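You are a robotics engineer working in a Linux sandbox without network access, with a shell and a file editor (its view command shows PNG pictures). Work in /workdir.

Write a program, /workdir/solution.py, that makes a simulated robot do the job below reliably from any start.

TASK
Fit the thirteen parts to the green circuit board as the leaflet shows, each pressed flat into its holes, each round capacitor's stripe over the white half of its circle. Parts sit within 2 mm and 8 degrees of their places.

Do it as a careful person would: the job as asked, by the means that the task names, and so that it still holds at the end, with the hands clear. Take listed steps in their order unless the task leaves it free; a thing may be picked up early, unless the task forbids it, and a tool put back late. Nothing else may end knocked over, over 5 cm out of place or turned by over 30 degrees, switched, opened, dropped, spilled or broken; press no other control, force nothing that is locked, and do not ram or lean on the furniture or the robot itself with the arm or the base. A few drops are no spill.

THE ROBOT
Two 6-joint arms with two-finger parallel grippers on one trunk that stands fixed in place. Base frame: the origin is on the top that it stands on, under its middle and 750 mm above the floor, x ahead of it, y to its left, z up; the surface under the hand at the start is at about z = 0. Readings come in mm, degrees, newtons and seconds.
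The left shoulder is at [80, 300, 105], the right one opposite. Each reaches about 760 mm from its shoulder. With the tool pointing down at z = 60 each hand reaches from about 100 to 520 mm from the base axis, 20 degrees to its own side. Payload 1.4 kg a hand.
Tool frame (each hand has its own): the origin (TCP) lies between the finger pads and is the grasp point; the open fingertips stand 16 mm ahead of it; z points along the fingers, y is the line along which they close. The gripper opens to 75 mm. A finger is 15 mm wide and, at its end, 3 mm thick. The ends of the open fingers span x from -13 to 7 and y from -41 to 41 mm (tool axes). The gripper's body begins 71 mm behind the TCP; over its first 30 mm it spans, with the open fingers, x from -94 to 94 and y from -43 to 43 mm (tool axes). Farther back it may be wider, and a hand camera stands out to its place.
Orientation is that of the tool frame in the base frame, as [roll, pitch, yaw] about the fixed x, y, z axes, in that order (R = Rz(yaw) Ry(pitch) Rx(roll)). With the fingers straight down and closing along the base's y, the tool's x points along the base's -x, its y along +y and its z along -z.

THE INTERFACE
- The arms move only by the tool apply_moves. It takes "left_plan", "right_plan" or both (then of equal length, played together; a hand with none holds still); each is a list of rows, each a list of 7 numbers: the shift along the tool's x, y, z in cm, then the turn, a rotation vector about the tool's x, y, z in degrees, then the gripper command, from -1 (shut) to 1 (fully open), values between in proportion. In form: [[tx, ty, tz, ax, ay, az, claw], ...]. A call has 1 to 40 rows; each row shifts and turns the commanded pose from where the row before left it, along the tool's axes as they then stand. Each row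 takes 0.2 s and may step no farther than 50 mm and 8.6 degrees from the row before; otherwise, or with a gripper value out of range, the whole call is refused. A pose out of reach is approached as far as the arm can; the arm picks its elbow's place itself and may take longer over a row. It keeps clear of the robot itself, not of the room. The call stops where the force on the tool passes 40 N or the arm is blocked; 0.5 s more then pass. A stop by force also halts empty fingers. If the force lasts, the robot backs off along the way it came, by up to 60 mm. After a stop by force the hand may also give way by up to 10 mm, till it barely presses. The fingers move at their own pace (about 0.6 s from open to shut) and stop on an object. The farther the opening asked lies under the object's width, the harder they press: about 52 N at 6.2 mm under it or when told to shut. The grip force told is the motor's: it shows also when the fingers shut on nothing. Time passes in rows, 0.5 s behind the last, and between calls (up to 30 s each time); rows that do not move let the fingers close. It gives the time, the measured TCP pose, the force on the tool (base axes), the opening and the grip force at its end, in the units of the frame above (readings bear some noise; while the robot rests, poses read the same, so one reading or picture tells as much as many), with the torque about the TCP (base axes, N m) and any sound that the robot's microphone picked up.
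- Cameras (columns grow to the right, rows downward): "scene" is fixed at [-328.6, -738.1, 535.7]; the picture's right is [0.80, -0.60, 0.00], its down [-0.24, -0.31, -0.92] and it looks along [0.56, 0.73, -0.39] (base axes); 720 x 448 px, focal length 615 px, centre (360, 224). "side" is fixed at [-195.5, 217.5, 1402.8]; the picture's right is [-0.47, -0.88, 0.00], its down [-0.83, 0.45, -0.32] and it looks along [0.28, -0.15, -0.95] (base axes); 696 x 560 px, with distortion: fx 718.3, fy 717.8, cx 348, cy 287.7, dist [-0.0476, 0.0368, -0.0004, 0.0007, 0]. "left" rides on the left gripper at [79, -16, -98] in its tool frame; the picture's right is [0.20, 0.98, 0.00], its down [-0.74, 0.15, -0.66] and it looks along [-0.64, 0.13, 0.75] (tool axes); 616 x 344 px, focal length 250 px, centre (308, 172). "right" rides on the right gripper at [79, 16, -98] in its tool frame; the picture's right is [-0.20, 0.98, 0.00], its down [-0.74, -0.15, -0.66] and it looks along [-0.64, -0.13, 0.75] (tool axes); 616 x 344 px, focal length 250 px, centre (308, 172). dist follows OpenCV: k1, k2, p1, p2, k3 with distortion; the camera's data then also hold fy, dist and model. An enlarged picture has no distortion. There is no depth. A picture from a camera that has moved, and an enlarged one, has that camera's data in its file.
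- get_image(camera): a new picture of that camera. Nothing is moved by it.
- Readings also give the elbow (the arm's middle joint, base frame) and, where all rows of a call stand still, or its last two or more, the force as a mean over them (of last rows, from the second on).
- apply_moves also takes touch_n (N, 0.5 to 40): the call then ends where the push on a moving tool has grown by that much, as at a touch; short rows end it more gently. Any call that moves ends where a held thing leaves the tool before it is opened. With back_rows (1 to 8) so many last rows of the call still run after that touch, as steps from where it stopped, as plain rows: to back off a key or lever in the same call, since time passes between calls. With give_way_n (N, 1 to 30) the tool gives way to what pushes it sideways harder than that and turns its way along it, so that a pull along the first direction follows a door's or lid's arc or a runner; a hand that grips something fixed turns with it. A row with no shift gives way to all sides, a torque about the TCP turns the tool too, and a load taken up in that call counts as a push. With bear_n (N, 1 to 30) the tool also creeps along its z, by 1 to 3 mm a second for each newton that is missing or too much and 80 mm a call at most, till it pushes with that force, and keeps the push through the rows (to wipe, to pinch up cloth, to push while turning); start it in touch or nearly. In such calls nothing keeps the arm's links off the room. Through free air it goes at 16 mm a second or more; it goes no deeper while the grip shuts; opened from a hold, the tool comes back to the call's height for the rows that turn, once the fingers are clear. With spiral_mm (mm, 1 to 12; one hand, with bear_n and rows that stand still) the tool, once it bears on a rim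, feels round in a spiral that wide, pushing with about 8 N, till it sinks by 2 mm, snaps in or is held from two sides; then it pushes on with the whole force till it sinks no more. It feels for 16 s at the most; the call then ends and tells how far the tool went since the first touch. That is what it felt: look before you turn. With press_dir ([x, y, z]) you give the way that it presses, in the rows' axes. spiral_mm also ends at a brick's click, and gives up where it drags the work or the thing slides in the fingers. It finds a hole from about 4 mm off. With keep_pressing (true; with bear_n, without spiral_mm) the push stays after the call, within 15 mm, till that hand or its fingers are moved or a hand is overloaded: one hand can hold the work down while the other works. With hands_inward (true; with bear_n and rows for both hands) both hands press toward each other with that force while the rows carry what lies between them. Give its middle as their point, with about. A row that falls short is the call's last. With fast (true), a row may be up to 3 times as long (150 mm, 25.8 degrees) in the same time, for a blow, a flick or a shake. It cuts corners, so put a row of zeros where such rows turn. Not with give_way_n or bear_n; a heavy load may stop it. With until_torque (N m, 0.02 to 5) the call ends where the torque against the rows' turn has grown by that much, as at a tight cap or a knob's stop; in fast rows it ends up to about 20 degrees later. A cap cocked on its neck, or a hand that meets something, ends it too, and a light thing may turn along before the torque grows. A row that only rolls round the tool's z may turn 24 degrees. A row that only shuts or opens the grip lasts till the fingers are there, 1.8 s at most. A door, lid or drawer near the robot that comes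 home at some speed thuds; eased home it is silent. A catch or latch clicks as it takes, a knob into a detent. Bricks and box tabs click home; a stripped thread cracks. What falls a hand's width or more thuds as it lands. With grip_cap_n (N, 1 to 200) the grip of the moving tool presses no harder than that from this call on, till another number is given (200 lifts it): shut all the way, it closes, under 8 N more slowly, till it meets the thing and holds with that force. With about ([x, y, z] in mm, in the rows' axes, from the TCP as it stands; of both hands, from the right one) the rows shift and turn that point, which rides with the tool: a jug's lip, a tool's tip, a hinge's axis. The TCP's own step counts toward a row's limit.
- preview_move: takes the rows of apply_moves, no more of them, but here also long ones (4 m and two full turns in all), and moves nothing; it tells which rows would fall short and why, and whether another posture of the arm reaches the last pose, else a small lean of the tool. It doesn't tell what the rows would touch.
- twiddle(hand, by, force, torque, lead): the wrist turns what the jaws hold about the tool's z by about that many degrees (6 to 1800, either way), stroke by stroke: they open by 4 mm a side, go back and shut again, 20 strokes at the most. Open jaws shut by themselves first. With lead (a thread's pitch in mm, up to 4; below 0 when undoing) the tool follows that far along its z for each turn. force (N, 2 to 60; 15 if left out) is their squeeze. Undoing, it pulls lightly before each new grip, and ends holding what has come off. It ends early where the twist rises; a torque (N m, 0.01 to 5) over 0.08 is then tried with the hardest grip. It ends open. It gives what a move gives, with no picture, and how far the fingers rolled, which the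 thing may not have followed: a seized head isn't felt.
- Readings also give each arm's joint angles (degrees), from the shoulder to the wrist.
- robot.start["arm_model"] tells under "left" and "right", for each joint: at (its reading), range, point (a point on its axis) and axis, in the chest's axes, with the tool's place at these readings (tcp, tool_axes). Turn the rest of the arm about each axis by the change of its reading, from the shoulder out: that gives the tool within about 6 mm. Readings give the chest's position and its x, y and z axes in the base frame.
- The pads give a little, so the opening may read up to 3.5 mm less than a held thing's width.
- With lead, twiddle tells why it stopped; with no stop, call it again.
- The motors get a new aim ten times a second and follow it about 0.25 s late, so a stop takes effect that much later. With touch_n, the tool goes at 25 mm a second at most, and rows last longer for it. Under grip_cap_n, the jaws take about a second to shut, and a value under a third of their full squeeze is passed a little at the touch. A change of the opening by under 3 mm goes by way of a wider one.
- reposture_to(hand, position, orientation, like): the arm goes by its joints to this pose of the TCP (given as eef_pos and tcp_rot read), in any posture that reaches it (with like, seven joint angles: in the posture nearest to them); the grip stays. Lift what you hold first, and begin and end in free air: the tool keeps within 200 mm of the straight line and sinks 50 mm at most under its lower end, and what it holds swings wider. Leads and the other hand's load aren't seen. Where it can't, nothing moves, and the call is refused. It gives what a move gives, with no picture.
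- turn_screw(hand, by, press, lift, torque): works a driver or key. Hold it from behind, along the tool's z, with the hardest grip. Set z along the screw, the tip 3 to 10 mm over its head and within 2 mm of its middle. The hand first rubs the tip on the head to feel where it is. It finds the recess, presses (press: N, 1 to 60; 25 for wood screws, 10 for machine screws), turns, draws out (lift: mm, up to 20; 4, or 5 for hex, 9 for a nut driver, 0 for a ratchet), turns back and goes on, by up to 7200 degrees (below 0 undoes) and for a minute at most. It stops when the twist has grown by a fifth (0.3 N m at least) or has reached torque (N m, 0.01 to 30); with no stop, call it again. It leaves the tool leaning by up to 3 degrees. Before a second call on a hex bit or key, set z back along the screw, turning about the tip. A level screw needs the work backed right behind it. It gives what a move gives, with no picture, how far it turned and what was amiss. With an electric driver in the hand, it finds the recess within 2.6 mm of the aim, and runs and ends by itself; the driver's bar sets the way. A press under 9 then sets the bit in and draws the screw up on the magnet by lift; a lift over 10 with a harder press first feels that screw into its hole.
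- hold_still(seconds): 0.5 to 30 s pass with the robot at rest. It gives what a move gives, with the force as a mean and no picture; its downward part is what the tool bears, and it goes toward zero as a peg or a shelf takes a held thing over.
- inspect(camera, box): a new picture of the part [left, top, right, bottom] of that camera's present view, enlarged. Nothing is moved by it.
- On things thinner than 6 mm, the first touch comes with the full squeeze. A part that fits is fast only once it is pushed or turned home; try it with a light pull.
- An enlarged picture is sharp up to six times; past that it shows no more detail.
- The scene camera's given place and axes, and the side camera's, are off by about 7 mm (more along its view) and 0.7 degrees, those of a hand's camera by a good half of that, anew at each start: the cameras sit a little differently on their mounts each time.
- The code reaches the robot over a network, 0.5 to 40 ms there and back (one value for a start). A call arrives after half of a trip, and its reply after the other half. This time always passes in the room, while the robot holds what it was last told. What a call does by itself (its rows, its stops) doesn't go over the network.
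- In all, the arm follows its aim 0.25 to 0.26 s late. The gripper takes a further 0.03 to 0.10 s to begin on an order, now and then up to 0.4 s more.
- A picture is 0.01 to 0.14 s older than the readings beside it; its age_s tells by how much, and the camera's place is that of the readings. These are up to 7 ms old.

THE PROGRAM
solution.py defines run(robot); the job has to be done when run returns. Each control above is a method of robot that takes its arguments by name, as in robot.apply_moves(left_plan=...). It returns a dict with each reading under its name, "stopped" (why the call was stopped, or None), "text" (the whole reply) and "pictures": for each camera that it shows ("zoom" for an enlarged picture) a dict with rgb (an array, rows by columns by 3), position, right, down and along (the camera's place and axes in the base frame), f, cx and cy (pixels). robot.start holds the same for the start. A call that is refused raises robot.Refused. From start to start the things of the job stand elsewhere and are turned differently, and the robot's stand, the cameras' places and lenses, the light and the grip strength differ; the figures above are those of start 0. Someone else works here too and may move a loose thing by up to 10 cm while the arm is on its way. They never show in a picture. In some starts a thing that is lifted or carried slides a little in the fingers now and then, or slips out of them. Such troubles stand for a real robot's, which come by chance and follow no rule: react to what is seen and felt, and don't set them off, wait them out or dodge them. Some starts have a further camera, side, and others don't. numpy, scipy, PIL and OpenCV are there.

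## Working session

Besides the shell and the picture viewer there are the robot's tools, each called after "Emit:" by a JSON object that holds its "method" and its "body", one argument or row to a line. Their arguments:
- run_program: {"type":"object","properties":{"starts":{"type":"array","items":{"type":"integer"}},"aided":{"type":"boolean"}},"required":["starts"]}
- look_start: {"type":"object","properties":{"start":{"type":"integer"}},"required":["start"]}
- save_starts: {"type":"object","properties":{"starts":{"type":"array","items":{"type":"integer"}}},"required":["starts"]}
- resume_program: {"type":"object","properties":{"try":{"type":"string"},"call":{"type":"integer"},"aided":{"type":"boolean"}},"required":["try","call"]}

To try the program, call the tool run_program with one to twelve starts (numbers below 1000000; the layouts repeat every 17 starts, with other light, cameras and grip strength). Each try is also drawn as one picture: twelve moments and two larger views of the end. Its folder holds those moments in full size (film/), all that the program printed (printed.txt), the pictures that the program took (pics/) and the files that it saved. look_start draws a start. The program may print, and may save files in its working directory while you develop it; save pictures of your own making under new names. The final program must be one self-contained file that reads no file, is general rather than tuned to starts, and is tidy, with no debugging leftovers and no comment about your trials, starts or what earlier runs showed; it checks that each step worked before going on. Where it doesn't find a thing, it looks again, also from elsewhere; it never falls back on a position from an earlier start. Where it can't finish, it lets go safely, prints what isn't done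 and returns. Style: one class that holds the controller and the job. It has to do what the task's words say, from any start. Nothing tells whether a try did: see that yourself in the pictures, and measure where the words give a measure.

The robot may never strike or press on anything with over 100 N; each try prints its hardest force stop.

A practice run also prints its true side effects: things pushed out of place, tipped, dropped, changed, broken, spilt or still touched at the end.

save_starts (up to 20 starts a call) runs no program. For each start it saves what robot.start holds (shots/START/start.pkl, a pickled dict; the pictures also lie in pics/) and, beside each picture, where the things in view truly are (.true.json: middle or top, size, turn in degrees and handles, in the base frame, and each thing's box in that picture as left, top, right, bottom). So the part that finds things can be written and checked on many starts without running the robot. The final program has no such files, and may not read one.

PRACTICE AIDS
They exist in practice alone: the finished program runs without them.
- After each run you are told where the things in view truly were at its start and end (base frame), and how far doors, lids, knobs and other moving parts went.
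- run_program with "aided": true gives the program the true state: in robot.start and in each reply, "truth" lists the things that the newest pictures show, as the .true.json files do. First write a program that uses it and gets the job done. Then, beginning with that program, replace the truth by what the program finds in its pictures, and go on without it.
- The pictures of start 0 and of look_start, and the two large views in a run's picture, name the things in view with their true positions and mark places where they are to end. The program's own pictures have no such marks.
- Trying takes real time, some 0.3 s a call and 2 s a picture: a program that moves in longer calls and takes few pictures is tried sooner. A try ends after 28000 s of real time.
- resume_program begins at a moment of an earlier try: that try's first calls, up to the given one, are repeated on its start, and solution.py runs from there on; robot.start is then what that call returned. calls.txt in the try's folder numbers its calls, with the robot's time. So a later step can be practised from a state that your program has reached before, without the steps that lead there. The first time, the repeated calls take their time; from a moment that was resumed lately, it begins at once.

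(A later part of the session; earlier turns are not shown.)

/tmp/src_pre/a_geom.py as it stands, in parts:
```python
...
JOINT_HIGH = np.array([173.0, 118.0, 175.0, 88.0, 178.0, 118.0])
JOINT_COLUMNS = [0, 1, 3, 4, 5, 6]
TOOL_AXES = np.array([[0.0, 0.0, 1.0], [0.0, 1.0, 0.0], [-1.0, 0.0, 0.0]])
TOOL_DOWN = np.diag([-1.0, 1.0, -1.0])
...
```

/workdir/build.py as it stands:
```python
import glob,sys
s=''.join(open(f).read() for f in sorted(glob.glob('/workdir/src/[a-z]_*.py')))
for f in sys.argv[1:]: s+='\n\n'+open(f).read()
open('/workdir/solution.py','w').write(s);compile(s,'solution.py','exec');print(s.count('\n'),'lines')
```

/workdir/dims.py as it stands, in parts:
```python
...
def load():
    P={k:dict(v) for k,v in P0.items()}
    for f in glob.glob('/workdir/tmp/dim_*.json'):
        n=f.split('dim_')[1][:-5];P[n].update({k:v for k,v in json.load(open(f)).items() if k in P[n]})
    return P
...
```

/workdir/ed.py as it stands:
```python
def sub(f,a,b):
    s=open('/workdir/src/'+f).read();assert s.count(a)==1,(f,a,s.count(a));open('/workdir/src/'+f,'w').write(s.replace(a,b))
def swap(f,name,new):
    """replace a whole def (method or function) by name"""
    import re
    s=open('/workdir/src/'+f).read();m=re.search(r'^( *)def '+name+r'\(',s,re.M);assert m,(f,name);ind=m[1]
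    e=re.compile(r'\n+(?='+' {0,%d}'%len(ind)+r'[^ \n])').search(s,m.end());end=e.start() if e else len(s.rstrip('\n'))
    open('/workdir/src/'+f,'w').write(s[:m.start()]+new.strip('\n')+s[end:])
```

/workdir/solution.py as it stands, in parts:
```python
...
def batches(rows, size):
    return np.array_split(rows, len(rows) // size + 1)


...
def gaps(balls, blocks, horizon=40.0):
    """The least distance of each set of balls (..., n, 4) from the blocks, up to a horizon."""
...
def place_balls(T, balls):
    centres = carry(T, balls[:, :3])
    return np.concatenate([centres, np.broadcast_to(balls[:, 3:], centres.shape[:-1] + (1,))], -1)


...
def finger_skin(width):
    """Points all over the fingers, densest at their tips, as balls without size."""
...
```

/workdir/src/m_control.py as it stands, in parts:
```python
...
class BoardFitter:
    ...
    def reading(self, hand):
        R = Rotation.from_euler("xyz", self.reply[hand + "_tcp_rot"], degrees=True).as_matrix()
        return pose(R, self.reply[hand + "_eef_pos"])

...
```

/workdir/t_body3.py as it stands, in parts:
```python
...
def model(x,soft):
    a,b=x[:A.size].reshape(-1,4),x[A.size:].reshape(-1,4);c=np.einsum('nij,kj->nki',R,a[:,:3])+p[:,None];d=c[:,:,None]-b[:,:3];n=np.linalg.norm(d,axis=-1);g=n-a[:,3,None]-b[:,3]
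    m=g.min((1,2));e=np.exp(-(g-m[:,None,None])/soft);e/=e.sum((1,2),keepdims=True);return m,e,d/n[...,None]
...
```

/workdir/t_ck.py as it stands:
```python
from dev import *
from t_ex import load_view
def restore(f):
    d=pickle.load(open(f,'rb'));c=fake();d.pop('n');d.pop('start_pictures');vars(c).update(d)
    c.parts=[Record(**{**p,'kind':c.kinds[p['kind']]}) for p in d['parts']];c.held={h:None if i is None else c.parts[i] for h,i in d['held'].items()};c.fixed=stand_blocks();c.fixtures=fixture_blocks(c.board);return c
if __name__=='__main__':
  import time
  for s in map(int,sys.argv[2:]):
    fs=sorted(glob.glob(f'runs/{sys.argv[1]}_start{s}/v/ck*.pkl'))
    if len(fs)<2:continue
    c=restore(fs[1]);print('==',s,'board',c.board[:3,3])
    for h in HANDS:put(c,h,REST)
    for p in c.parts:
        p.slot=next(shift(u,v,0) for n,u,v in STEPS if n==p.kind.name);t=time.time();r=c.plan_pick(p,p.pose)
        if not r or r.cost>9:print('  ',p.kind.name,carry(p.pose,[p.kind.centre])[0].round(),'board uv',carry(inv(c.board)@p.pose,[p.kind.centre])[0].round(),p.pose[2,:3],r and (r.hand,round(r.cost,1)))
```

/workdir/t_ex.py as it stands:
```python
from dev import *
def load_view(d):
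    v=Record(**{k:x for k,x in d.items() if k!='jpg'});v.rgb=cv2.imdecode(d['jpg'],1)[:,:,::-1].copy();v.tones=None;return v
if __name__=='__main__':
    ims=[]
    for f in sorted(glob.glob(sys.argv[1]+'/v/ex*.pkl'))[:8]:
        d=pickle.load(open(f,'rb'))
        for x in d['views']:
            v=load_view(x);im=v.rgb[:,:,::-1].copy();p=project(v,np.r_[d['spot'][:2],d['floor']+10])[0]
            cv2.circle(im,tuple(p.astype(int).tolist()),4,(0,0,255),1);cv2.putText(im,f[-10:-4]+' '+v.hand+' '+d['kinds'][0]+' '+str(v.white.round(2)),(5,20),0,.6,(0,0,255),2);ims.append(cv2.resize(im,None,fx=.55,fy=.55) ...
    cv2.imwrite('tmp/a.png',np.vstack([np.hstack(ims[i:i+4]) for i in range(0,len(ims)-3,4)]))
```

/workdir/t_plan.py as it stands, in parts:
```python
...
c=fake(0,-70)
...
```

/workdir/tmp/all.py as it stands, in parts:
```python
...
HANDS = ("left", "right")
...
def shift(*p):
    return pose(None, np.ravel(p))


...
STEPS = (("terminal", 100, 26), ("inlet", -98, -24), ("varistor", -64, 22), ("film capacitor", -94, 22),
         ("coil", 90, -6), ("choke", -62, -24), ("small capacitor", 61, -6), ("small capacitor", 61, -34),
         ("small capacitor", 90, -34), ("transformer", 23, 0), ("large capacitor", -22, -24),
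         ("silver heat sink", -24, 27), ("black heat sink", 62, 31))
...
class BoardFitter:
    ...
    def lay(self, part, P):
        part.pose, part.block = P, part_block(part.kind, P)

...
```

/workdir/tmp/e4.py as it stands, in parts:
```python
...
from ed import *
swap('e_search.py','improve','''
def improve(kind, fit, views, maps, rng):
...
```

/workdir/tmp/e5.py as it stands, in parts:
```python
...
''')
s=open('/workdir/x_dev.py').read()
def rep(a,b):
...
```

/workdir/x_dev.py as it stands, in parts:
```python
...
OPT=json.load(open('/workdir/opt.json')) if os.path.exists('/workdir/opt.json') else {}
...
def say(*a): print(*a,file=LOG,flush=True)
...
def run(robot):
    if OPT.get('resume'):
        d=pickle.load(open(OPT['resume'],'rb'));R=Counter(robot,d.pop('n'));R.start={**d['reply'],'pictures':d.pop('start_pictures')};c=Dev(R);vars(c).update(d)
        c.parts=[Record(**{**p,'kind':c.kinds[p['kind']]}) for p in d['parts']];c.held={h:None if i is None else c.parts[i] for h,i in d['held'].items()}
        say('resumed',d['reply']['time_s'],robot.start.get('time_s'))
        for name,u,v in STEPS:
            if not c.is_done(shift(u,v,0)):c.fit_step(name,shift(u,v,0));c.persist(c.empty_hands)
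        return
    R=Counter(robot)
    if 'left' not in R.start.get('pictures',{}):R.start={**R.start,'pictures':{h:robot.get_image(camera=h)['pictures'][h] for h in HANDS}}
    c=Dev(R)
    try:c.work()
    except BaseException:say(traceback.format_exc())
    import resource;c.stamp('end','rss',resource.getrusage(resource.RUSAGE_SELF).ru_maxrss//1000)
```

Emit:
{"method": "run_program", "body": {
  "starts": [250,244],
  "aided": true
}}

```text
start 250: the program ran to its end; ended at 501 s after 432 calls; force stops 0; side effects: none; picture: runs/040_start250/film.png
truly, at the start (base frame, mm): black mains inlet middle [170.0, 122.0, 8.0], turned 178.0 degrees; yellow film capacitor middle [173.0, 40.0, 5.0], turned 93.0 degrees; blue varistor middle [184.0, 430.0, 4.0], turned -115.0 degrees; mains choke middle [136.0, -38.0, 14.0], turned 25.0 degrees; large black capacitor middle [26.0, 166.0, 18.0], turned -123.0 degrees; silver heat sink middle [305.0, 420.0, 7.0], turned -60.0 degrees; yellow transformer middle [121.0, 190.0, 17.0], turned 51.0 degrees; black heat sink middle [111.0, 74.0, 7.0], turned -7.0 degrees; green terminal block middle [199.0, -62.0, 9.0], turned -67.0 degrees; copper rod coil middle [392.0, -247.0, 7.0], turned -125.0 degrees; small green capacitor middle [188.0, -177.0, 25.0], turned -37.0 degrees; small green capacitor middle [397.0, -317.0, 6.0], turned -179.0 degrees; small green capacitor middle [100.0, -161.0, 6.0], turned -93.0 degrees; small spares box middle [448.0, 335.0, 51.0], turned -90.0 degrees; small spares box middle [445.0, 335.0, 17.0], turned -92.0 degrees; small spares box middle [445.0, 399.0, 51.0], turned -91.0 degrees
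truly, at the end (base frame, mm): black mains inlet middle [170.0, 122.0, 8.0], turned 178.0 degrees; yellow film capacitor middle [173.0, 40.0, 5.0], turned 93.0 degrees; blue varistor middle [184.0, 430.0, 4.0], turned -115.0 degrees; mains choke middle [136.0, -38.0, 14.0], turned 25.0 degrees; large black capacitor middle [251.0, 52.0, 36.0], turned -89.0 degrees; silver heat sink middle [305.0, 420.0, 7.0], turned -60.0 degrees; yellow transformer middle [121.0, 190.0, 17.0], turned 51.0 degrees; black heat sink middle [111.0, 74.0, 7.0], turned -7.0 degrees; green terminal block middle [199.0, -62.0, 9.0], turned -67.0 degrees; copper rod coil middle [392.0, -247.0, 7.0], turned -125.0 degrees; small green capacitor middle [188.0, -177.0, 25.0], turned -37.0 degrees; small green capacitor middle [397.0, -317.0, 6.0], turned -179.0 degrees; small green capacitor middle [100.0, -161.0, 6.0], turned -93.0 degrees; yellow-label adapter lead middle [249.0, -481.0, 4.0]; yellow-label wall adapter middle [346.0, -454.0, 13.0], turned -94.0 degrees; red-label wall adapter middle [346.0, -589.0, 13.0], turned -87.0 degrees
Not fitted: terminal, inlet, varistor, film capacitor, coil, choke, small capacitor, small capacitor, small capacitor, transformer, silver heat sink, black heat sink

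start 244: the program ran to its end; ended at 492 s after 416 calls; force stops 0; side effects: none; picture: runs/040_start244/film.png
truly, at the start (base frame, mm): black mains inlet middle [229.0, 305.0, 8.0], turned -77.0 degrees; yellow film capacitor middle [36.0, 73.0, 5.0], turned -109.0 degrees; blue varistor middle [372.0, 77.0, 4.0], turned 179.0 degrees; mains choke middle [159.0, -53.0, 14.0], turned -15.0 degrees; large black capacitor middle [101.0, -48.0, 18.0], turned -36.0 degrees; silver heat sink middle [354.0, 308.0, 7.0], turned 69.0 degrees; yellow transformer middle [334.0, 152.0, 27.0], turned -80.0 degrees; black heat sink middle [130.0, -395.0, 7.0], turned 124.0 degrees; green terminal block middle [127.0, 23.0, 6.0], turned 52.0 degrees; copper rod coil middle [134.0, -182.0, 7.0], turned 163.0 degrees; small green capacitor middle [350.0, -10.0, 6.0], turned -148.0 degrees; small green capacitor middle [431.0, -313.0, 6.0], turned -54.0 degrees; small green capacitor middle [115.0, -229.0, 6.0], turned -43.0 degrees; small spares box middle [445.0, 299.0, 51.0], turned -91.0 degrees; small spares box middle [448.0, 235.0, 51.0], turned -90.0 degrees; small spares box middle [451.0, 363.0, 51.0], turned -92.0 degrees
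truly, at the end (base frame, mm): black mains inlet middle [229.0, 305.0, 8.0], turned -77.0 degrees; yellow film capacitor middle [36.0, 73.0, 5.0], turned -109.0 degrees; blue varistor middle [297.0, -6.0, 30.0], turned -91.0 degrees; mains choke middle [159.0, -53.0, 14.0], turned -15.0 degrees; large black capacitor middle [101.0, -48.0, 18.0], turned -36.0 degrees; silver heat sink middle [354.0, 308.0, 7.0], turned 69.0 degrees; yellow transformer middle [334.0, 152.0, 27.0], turned -80.0 degrees; black heat sink middle [130.0, -395.0, 7.0], turned 124.0 degrees; green terminal block middle [127.0, 23.0, 6.0], turned 52.0 degrees; copper rod coil middle [134.0, -182.0, 7.0], turned 163.0 degrees; small green capacitor middle [350.0, -10.0, 6.0], turned -148.0 degrees; small green capacitor middle [431.0, -313.0, 6.0], turned -54.0 degrees; small green capacitor middle [115.0, -229.0, 6.0], turned -43.0 degrees; yellow-label adapter lead middle [249.0, -581.0, 4.0]; yellow-label wall adapter middle [346.0, -554.0, 13.0], turned -94.0 degrees; yellow-ring barrel plug middle [352.0, -613.0, 6.0], turned -94.0 degrees
Not fitted: terminal, inlet, film capacitor, coil, choke, small capacitor, small capacitor, small capacitor, transformer, large capacitor, silver heat sink, black heat sink
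```

```bash
cd /workdir; export OMP_NUM_THREADS=1; grep -E "TROUBLE|surveyed|scanned|done|FAILED|plan " runs/040_start250/log.txt runs/040_start244/log.txt; ls runs/040_start250/v | grep ck; python3 - <<'E'
from t_ck import *
fs=sorted(glob.glob('runs/040_start250/v/ck*.pkl'));d=pickle.load(open(fs[1],'rb'));c=restore(fs[1])
free=[(n,shift(u,v,0)) for n,u,v in STEPS[:10]]
for p,q in zip(d['parts'],c.parts):
    k=next((i for i,(n,_) in enumerate(free) if n==p['kind']),None)
    if k is not None:
        n,slot=free.pop(k);c.lay(q,c.board@slot);p.update(pose=q.pose,block=q.block,slot=slot,seat=slot,fitted=True,fast=True,sure=True)
    elif p['kind']=='large capacitor':p['sure']=False
print([(p['kind'],p['fitted'],p['sure']) for p in d['parts']],free)
pickle.dump(d,open('tmp/edge.pkl','wb'))
s=open('x_dev.py').read()
s=s.replace("        say('resumed'","        if OPT.get('fresh'):c.reply=robot.start;c.aim={h:c.reading(h) for h in HANDS};c.calls={h:99 for h in HANDS}\n        say('resumed'")
open('x_dev.py','w').write(s)
E
echo '{"troubles":8,"step_limit":900,"limit":4500,"only":["large capacitor"],"resume":"/workdir/tmp/edge.pkl","fresh":true}' > opt.json; python3 build.py x_dev.py
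```

```text
runs/040_start250/log.txt:[196 205s cpu 7] scanned 16
runs/040_start250/log.txt:[363 407s cpu 47] surveyed, lacking [] oddments 6
runs/040_start250/log.txt:   plan right cost 1.7 at [ 29. 170.  21.] up [-0.01  0.01  1.  ] tip [ 3.5  0.4 13.9] lean 21 open 39
runs/040_start250/log.txt:  TROUBLE NoWay no free way for the right arm @ ['advance', 'take', 'take', 'pick', 'pick', 'approach', 'travel']
runs/040_start250/log.txt:   plan left cost 4.6 at [ 29. 170.  21.] up [-0.01  0.01  1.  ] tip [ 1.8 -0.8 12. ] lean 1 open 39
runs/040_start250/log.txt:  TROUBLE NoWay no free way for the left arm @ ['advance', 'take', 'take', 'pick', 'pick', 'approach', 'travel']
runs/040_start250/log.txt:   plan right cost 4.7 at [ 29. 170.  21.] up [-0.01  0.01  1.  ] tip [ 6.7 -2.9 12.6] lean 21 open 39
runs/040_start250/log.txt:[424 491s cpu 57] done large capacitor
runs/040_start250/log.txt:[430 496s cpu 58] done large capacitor
runs/040_start244/log.txt:[207 235s cpu 8] scanned 16
runs/040_start244/log.txt:[349 405s cpu 41] surveyed, lacking [] oddments 5
runs/040_start244/log.txt:   plan left cost 5.3 at [363.  76.   4.] up [ 1.    0.   -0.02] tip [-0.6  0.  -0.9] lean 21 open 32
runs/040_start244/log.txt:[408 484s cpu 43] done varistor
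runs/040_start244/log.txt:[414 488s cpu 44] done varistor
ck0141.pkl
ck0363.pkl
ck0364.pkl
ck0370.pkl
ck0378.pkl
ck0384.pkl
ck0415.pkl
ck0424.pkl
[('transformer', True, True), ('black heat sink', False, True), ('film capacitor', True, True), ('choke', True, True), ('large capacitor', False, False), ('inlet', True, True), ('varistor', True, True), ('small capacitor', True, True), ('coil', True, True), ('small capacitor', True, True), ('small capacitor', True, True), ('terminal', True, True), ('silver heat sink', False, True)] []
3101 lines
```

Emit:
{"method": "resume_program", "body": {
  "try": "036_start250",
  "call": 1091,
  "aided": true
}}

```text
start 250: the program ran to its end; ended at 1600 s after 112 calls; force stops 0; side effects: none; picture: runs/041_start250/film.png
truly, at the start (base frame, mm): black mains inlet middle [170.0, 122.0, 8.0], turned 178.0 degrees; yellow film capacitor middle [173.0, 40.0, 5.0], turned 93.0 degrees; blue varistor middle [184.0, 430.0, 4.0], turned -115.0 degrees; mains choke middle [136.0, -38.0, 14.0], turned 25.0 degrees; large black capacitor middle [26.0, 166.0, 18.0], turned -123.0 degrees; silver heat sink middle [305.0, 420.0, 7.0], turned -60.0 degrees; yellow transformer middle [121.0, 190.0, 17.0], turned 51.0 degrees; black heat sink middle [111.0, 74.0, 7.0], turned -7.0 degrees; green terminal block middle [199.0, -62.0, 9.0], turned -67.0 degrees; copper rod coil middle [392.0, -247.0, 7.0], turned -125.0 degrees; small green capacitor middle [188.0, -177.0, 25.0], turned -37.0 degrees; small green capacitor middle [397.0, -317.0, 6.0], turned -179.0 degrees; small green capacitor middle [100.0, -161.0, 6.0], turned -93.0 degrees; small spares box middle [448.0, 335.0, 51.0], turned -90.0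 degrees; small spares box middle [445.0, 335.0, 17.0], turned -92.0 degrees; small spares box middle [445.0, 399.0, 51.0], turned -91.0 degrees
truly, at the end (base frame, mm): black mains inlet middle [251.0, 128.0, 27.0], turned -92.0 degrees; yellow film capacitor middle [297.0, 124.0, 29.0], turned 89.0 degrees; blue varistor middle [297.0, 94.0, 30.0], turned -91.0 degrees; mains choke middle [251.0, 92.0, 31.0], turned -90.0 degrees; large black capacitor middle [251.0, 52.0, 36.0], turned -90.0 degrees; silver heat sink middle [305.0, 420.0, 7.0], turned -60.0 degrees; yellow transformer middle [275.0, 7.0, 35.0], turned -90.0 degrees; black heat sink middle [111.0, 74.0, 7.0], turned -7.0 degrees; green terminal block middle [301.0, -70.0, 27.0], turned -91.0 degrees; copper rod coil middle [269.0, -60.0, 31.0], turned 91.0 degrees; small green capacitor middle [269.0, -31.0, 32.0], turned -91.0 degrees; small green capacitor middle [241.0, -60.0, 32.0], turned -90.0 degrees; small green capacitor middle [241.0, -31.0, 32.0], turned -92.0 degrees; yellow-label adapter lead middle [249.0, -481.0, 4.0]; yellow-label wall adapter middle [346.0, -454.0, 13.0], turned -94.0 degrees; red-label wall adapter middle [346.0, -589.0, 13.0], turned -87.0 degrees
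```

```bash
cd /workdir; export OMP_NUM_THREADS=1; grep -E "TROUBLE|survey|examine|done|FAILED|plan |MEAS" runs/041_start250/log.txt; grep -n -B6 -A3 "for some in batches(T\[widths" src/*.py; awk 'length>140{print FILENAME": "length}' src/*.py
```

```text
[370 1453s cpu 1] examine [ 29. 170.  21.] nothing 2
[370 1453s cpu 1] survey [ 28.59 170.28  20.88]
[396 1496s cpu 4] examine [-63. 131.  -0.] large capacitor [-63. 135.  14.] up [0.16 0.99 0.  ] sup 0.64 col 0.59 score 260 lead 84.6
[396 1496s cpu 4] surveyed, lacking [] oddments 6
   plan left cost 3.3 at [-64. 137.  14.] up [0.16 0.99 0.  ] tip [ 0.8 -7.6 14. ] lean 15 open 39
   MEASURED large capacitor [ 0.07 -0.07 -0.28 -0.02  0.11  0.22]
[475 1600s cpu 11] done large capacitor
src/i_grasps.py-63-
src/i_grasps.py-64-
src/i_grasps.py-65-def skin_gaps(T, widths, blocks):
src/i_grasps.py-66-    """How far the fingers, at each pose and opening, stay from the blocks."""
src/i_grasps.py-67-    least, widths = np.empty(len(T)), np.round(widths + np.zeros(len(T)))
src/i_grasps.py-68-    for width in np.unique(widths):
src/i_grasps.py:69:        least[widths == width] = np.concatenate([gaps(place_balls(some, finger_skin(width)), blocks, 12.0) for some in batches(T[widths == width], 500)])
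src/i_grasps.py-70-    return least
src/i_grasps.py-71-
src/i_grasps.py-72-
src/i_grasps.py: 153
```

```bash
cd /workdir; export OMP_NUM_THREADS=1; python3 - <<'E'
from ed import *
sub('i_grasps.py','''        least[widths == width] = np.concatenate([gaps(place_balls(some, finger_skin(width)), blocks, 12.0) for some in batches(T[widths == width], 500)])
''','''        skin, alike = finger_skin(width), widths == width
        least[alike] = np.concatenate([gaps(place_balls(some, skin), blocks, 12.0) for some in batches(T[alike], 500)])
''')
E
python3 build.py x_dev.py; python3 t_hd2.py 0 2>&1 | tail -5; python3 build.py; cp -r src src_bak_run042; grep -n -i -E "truth|pickle|open\(|opt\b|debug" solution.py; head -12 solution.py
```

```text
3102 lines
== ('029', 81, 'silver', (156, 262))
   drag at [156. 262.   9.] (pick None) left -3.3 [-10. -17.   0.] lever 13 tool z [-0.41 -0.26 -0.87] 3s
   pick at [146. 245.   7.] left 14.2 lean 20 1s
2927 lines
import re
from contextlib import suppress
from functools import lru_cache
from itertools import product
from types import SimpleNamespace as Record

import cv2
import numpy as np
from scipy.spatial import ConvexHull
from scipy.spatial.transform import Rotation

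# Units: millimetres and degrees. A pose is a 4 x 4 matrix; most helpers take stacks of them.
```

```bash
cd /workdir; python3 - <<'E'
s=open('src/a_geom.py').read()
doc='''"""Fits thirteen parts to the circuit board, with two arms and their hand cameras.

The board's print tells where the board is and how far the arms lie off their readings. The bench is then mapped from above, and
each part on it is matched to its model. Part by part, a hand picks it up, passes it to the other hand where its place calls for
another grip, lines up its pins under both cameras and presses it home. Each part is measured in its place, and again at the end.
"""
'''
open('src/a_geom.py','w').write(doc+s)
E
python3 build.py; grep -n -i -E "#.*(start|trial|run|earlier)|\"\"\".*(trial|earlier run|practice|layout)" solution.py; grep -n "^class \|print(" solution.py; python3 - <<'E'
import ast,re
src=open('/workdir/solution.py').read();t=ast.parse(src)
names=[n.name for n in ast.walk(t) if isinstance(n,(ast.FunctionDef,ast.ClassDef))]+[x.id for n in t.body if isinstance(n,ast.Assign) for tg in n.targets for x in ast.walk(tg) if isinstance(x,ast.Name)]
print('unused:',[n for n in names if len(re.findall(r'\b'+n+r'\b',src))<2])
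E
rm -rf src_bak_run042; cp -r src src_bak_run042
```

```text
2933 lines
733:    """Improve the best of many trial poses by random steps; gives the best few that differ, and their scores."""
1095:# The left hand, and the feet and the trunk, as the robot's own guard reckons with them.
945:def match_print(model, view, guess, reach):
975:    rough = match_print(model, view, guess, reach)
1447:def footprint(kind, P, cells, margin):
1464:class Trouble(Exception):
1468:class NoWay(Trouble):
1472:class Stopped(Trouble):
1476:class Blocked(Trouble):
1480:class Missing(Trouble):
1484:class BoardFitter:
2031:            if chart.odd[footprint(part.kind, part.pose, cells, 0)].mean() < 0.25:
2038:                chart.small &= ~footprint(part.kind, part.pose, cells, 6)
2882:        print(f"{self.reply['time_s']:.0f} s: {trouble}")
2929:        print("Not fitted: " + ", ".join(undone) if undone else "All parts are fitted.")
unused: ['__init__', 'JOINT_COLUMNS']
```

```bash
cd /workdir; export OMP_NUM_THREADS=1; python3 - <<'E'
from ed import *
sub('a_geom.py','JOINT_COLUMNS = [0, 1, 3, 4, 5, 6]\n','')
sub('e_search.py','the best of many trial poses','the best of many candidate poses')
E
grep -n JOINT_COLUMNS src/*.py x_dev.py; python3 build.py; python3 -c "import solution"; rm -rf src_bak_run042; cp -r src src_bak_run042; cp solution.py final_042.py
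```

```text
2932 lines
```

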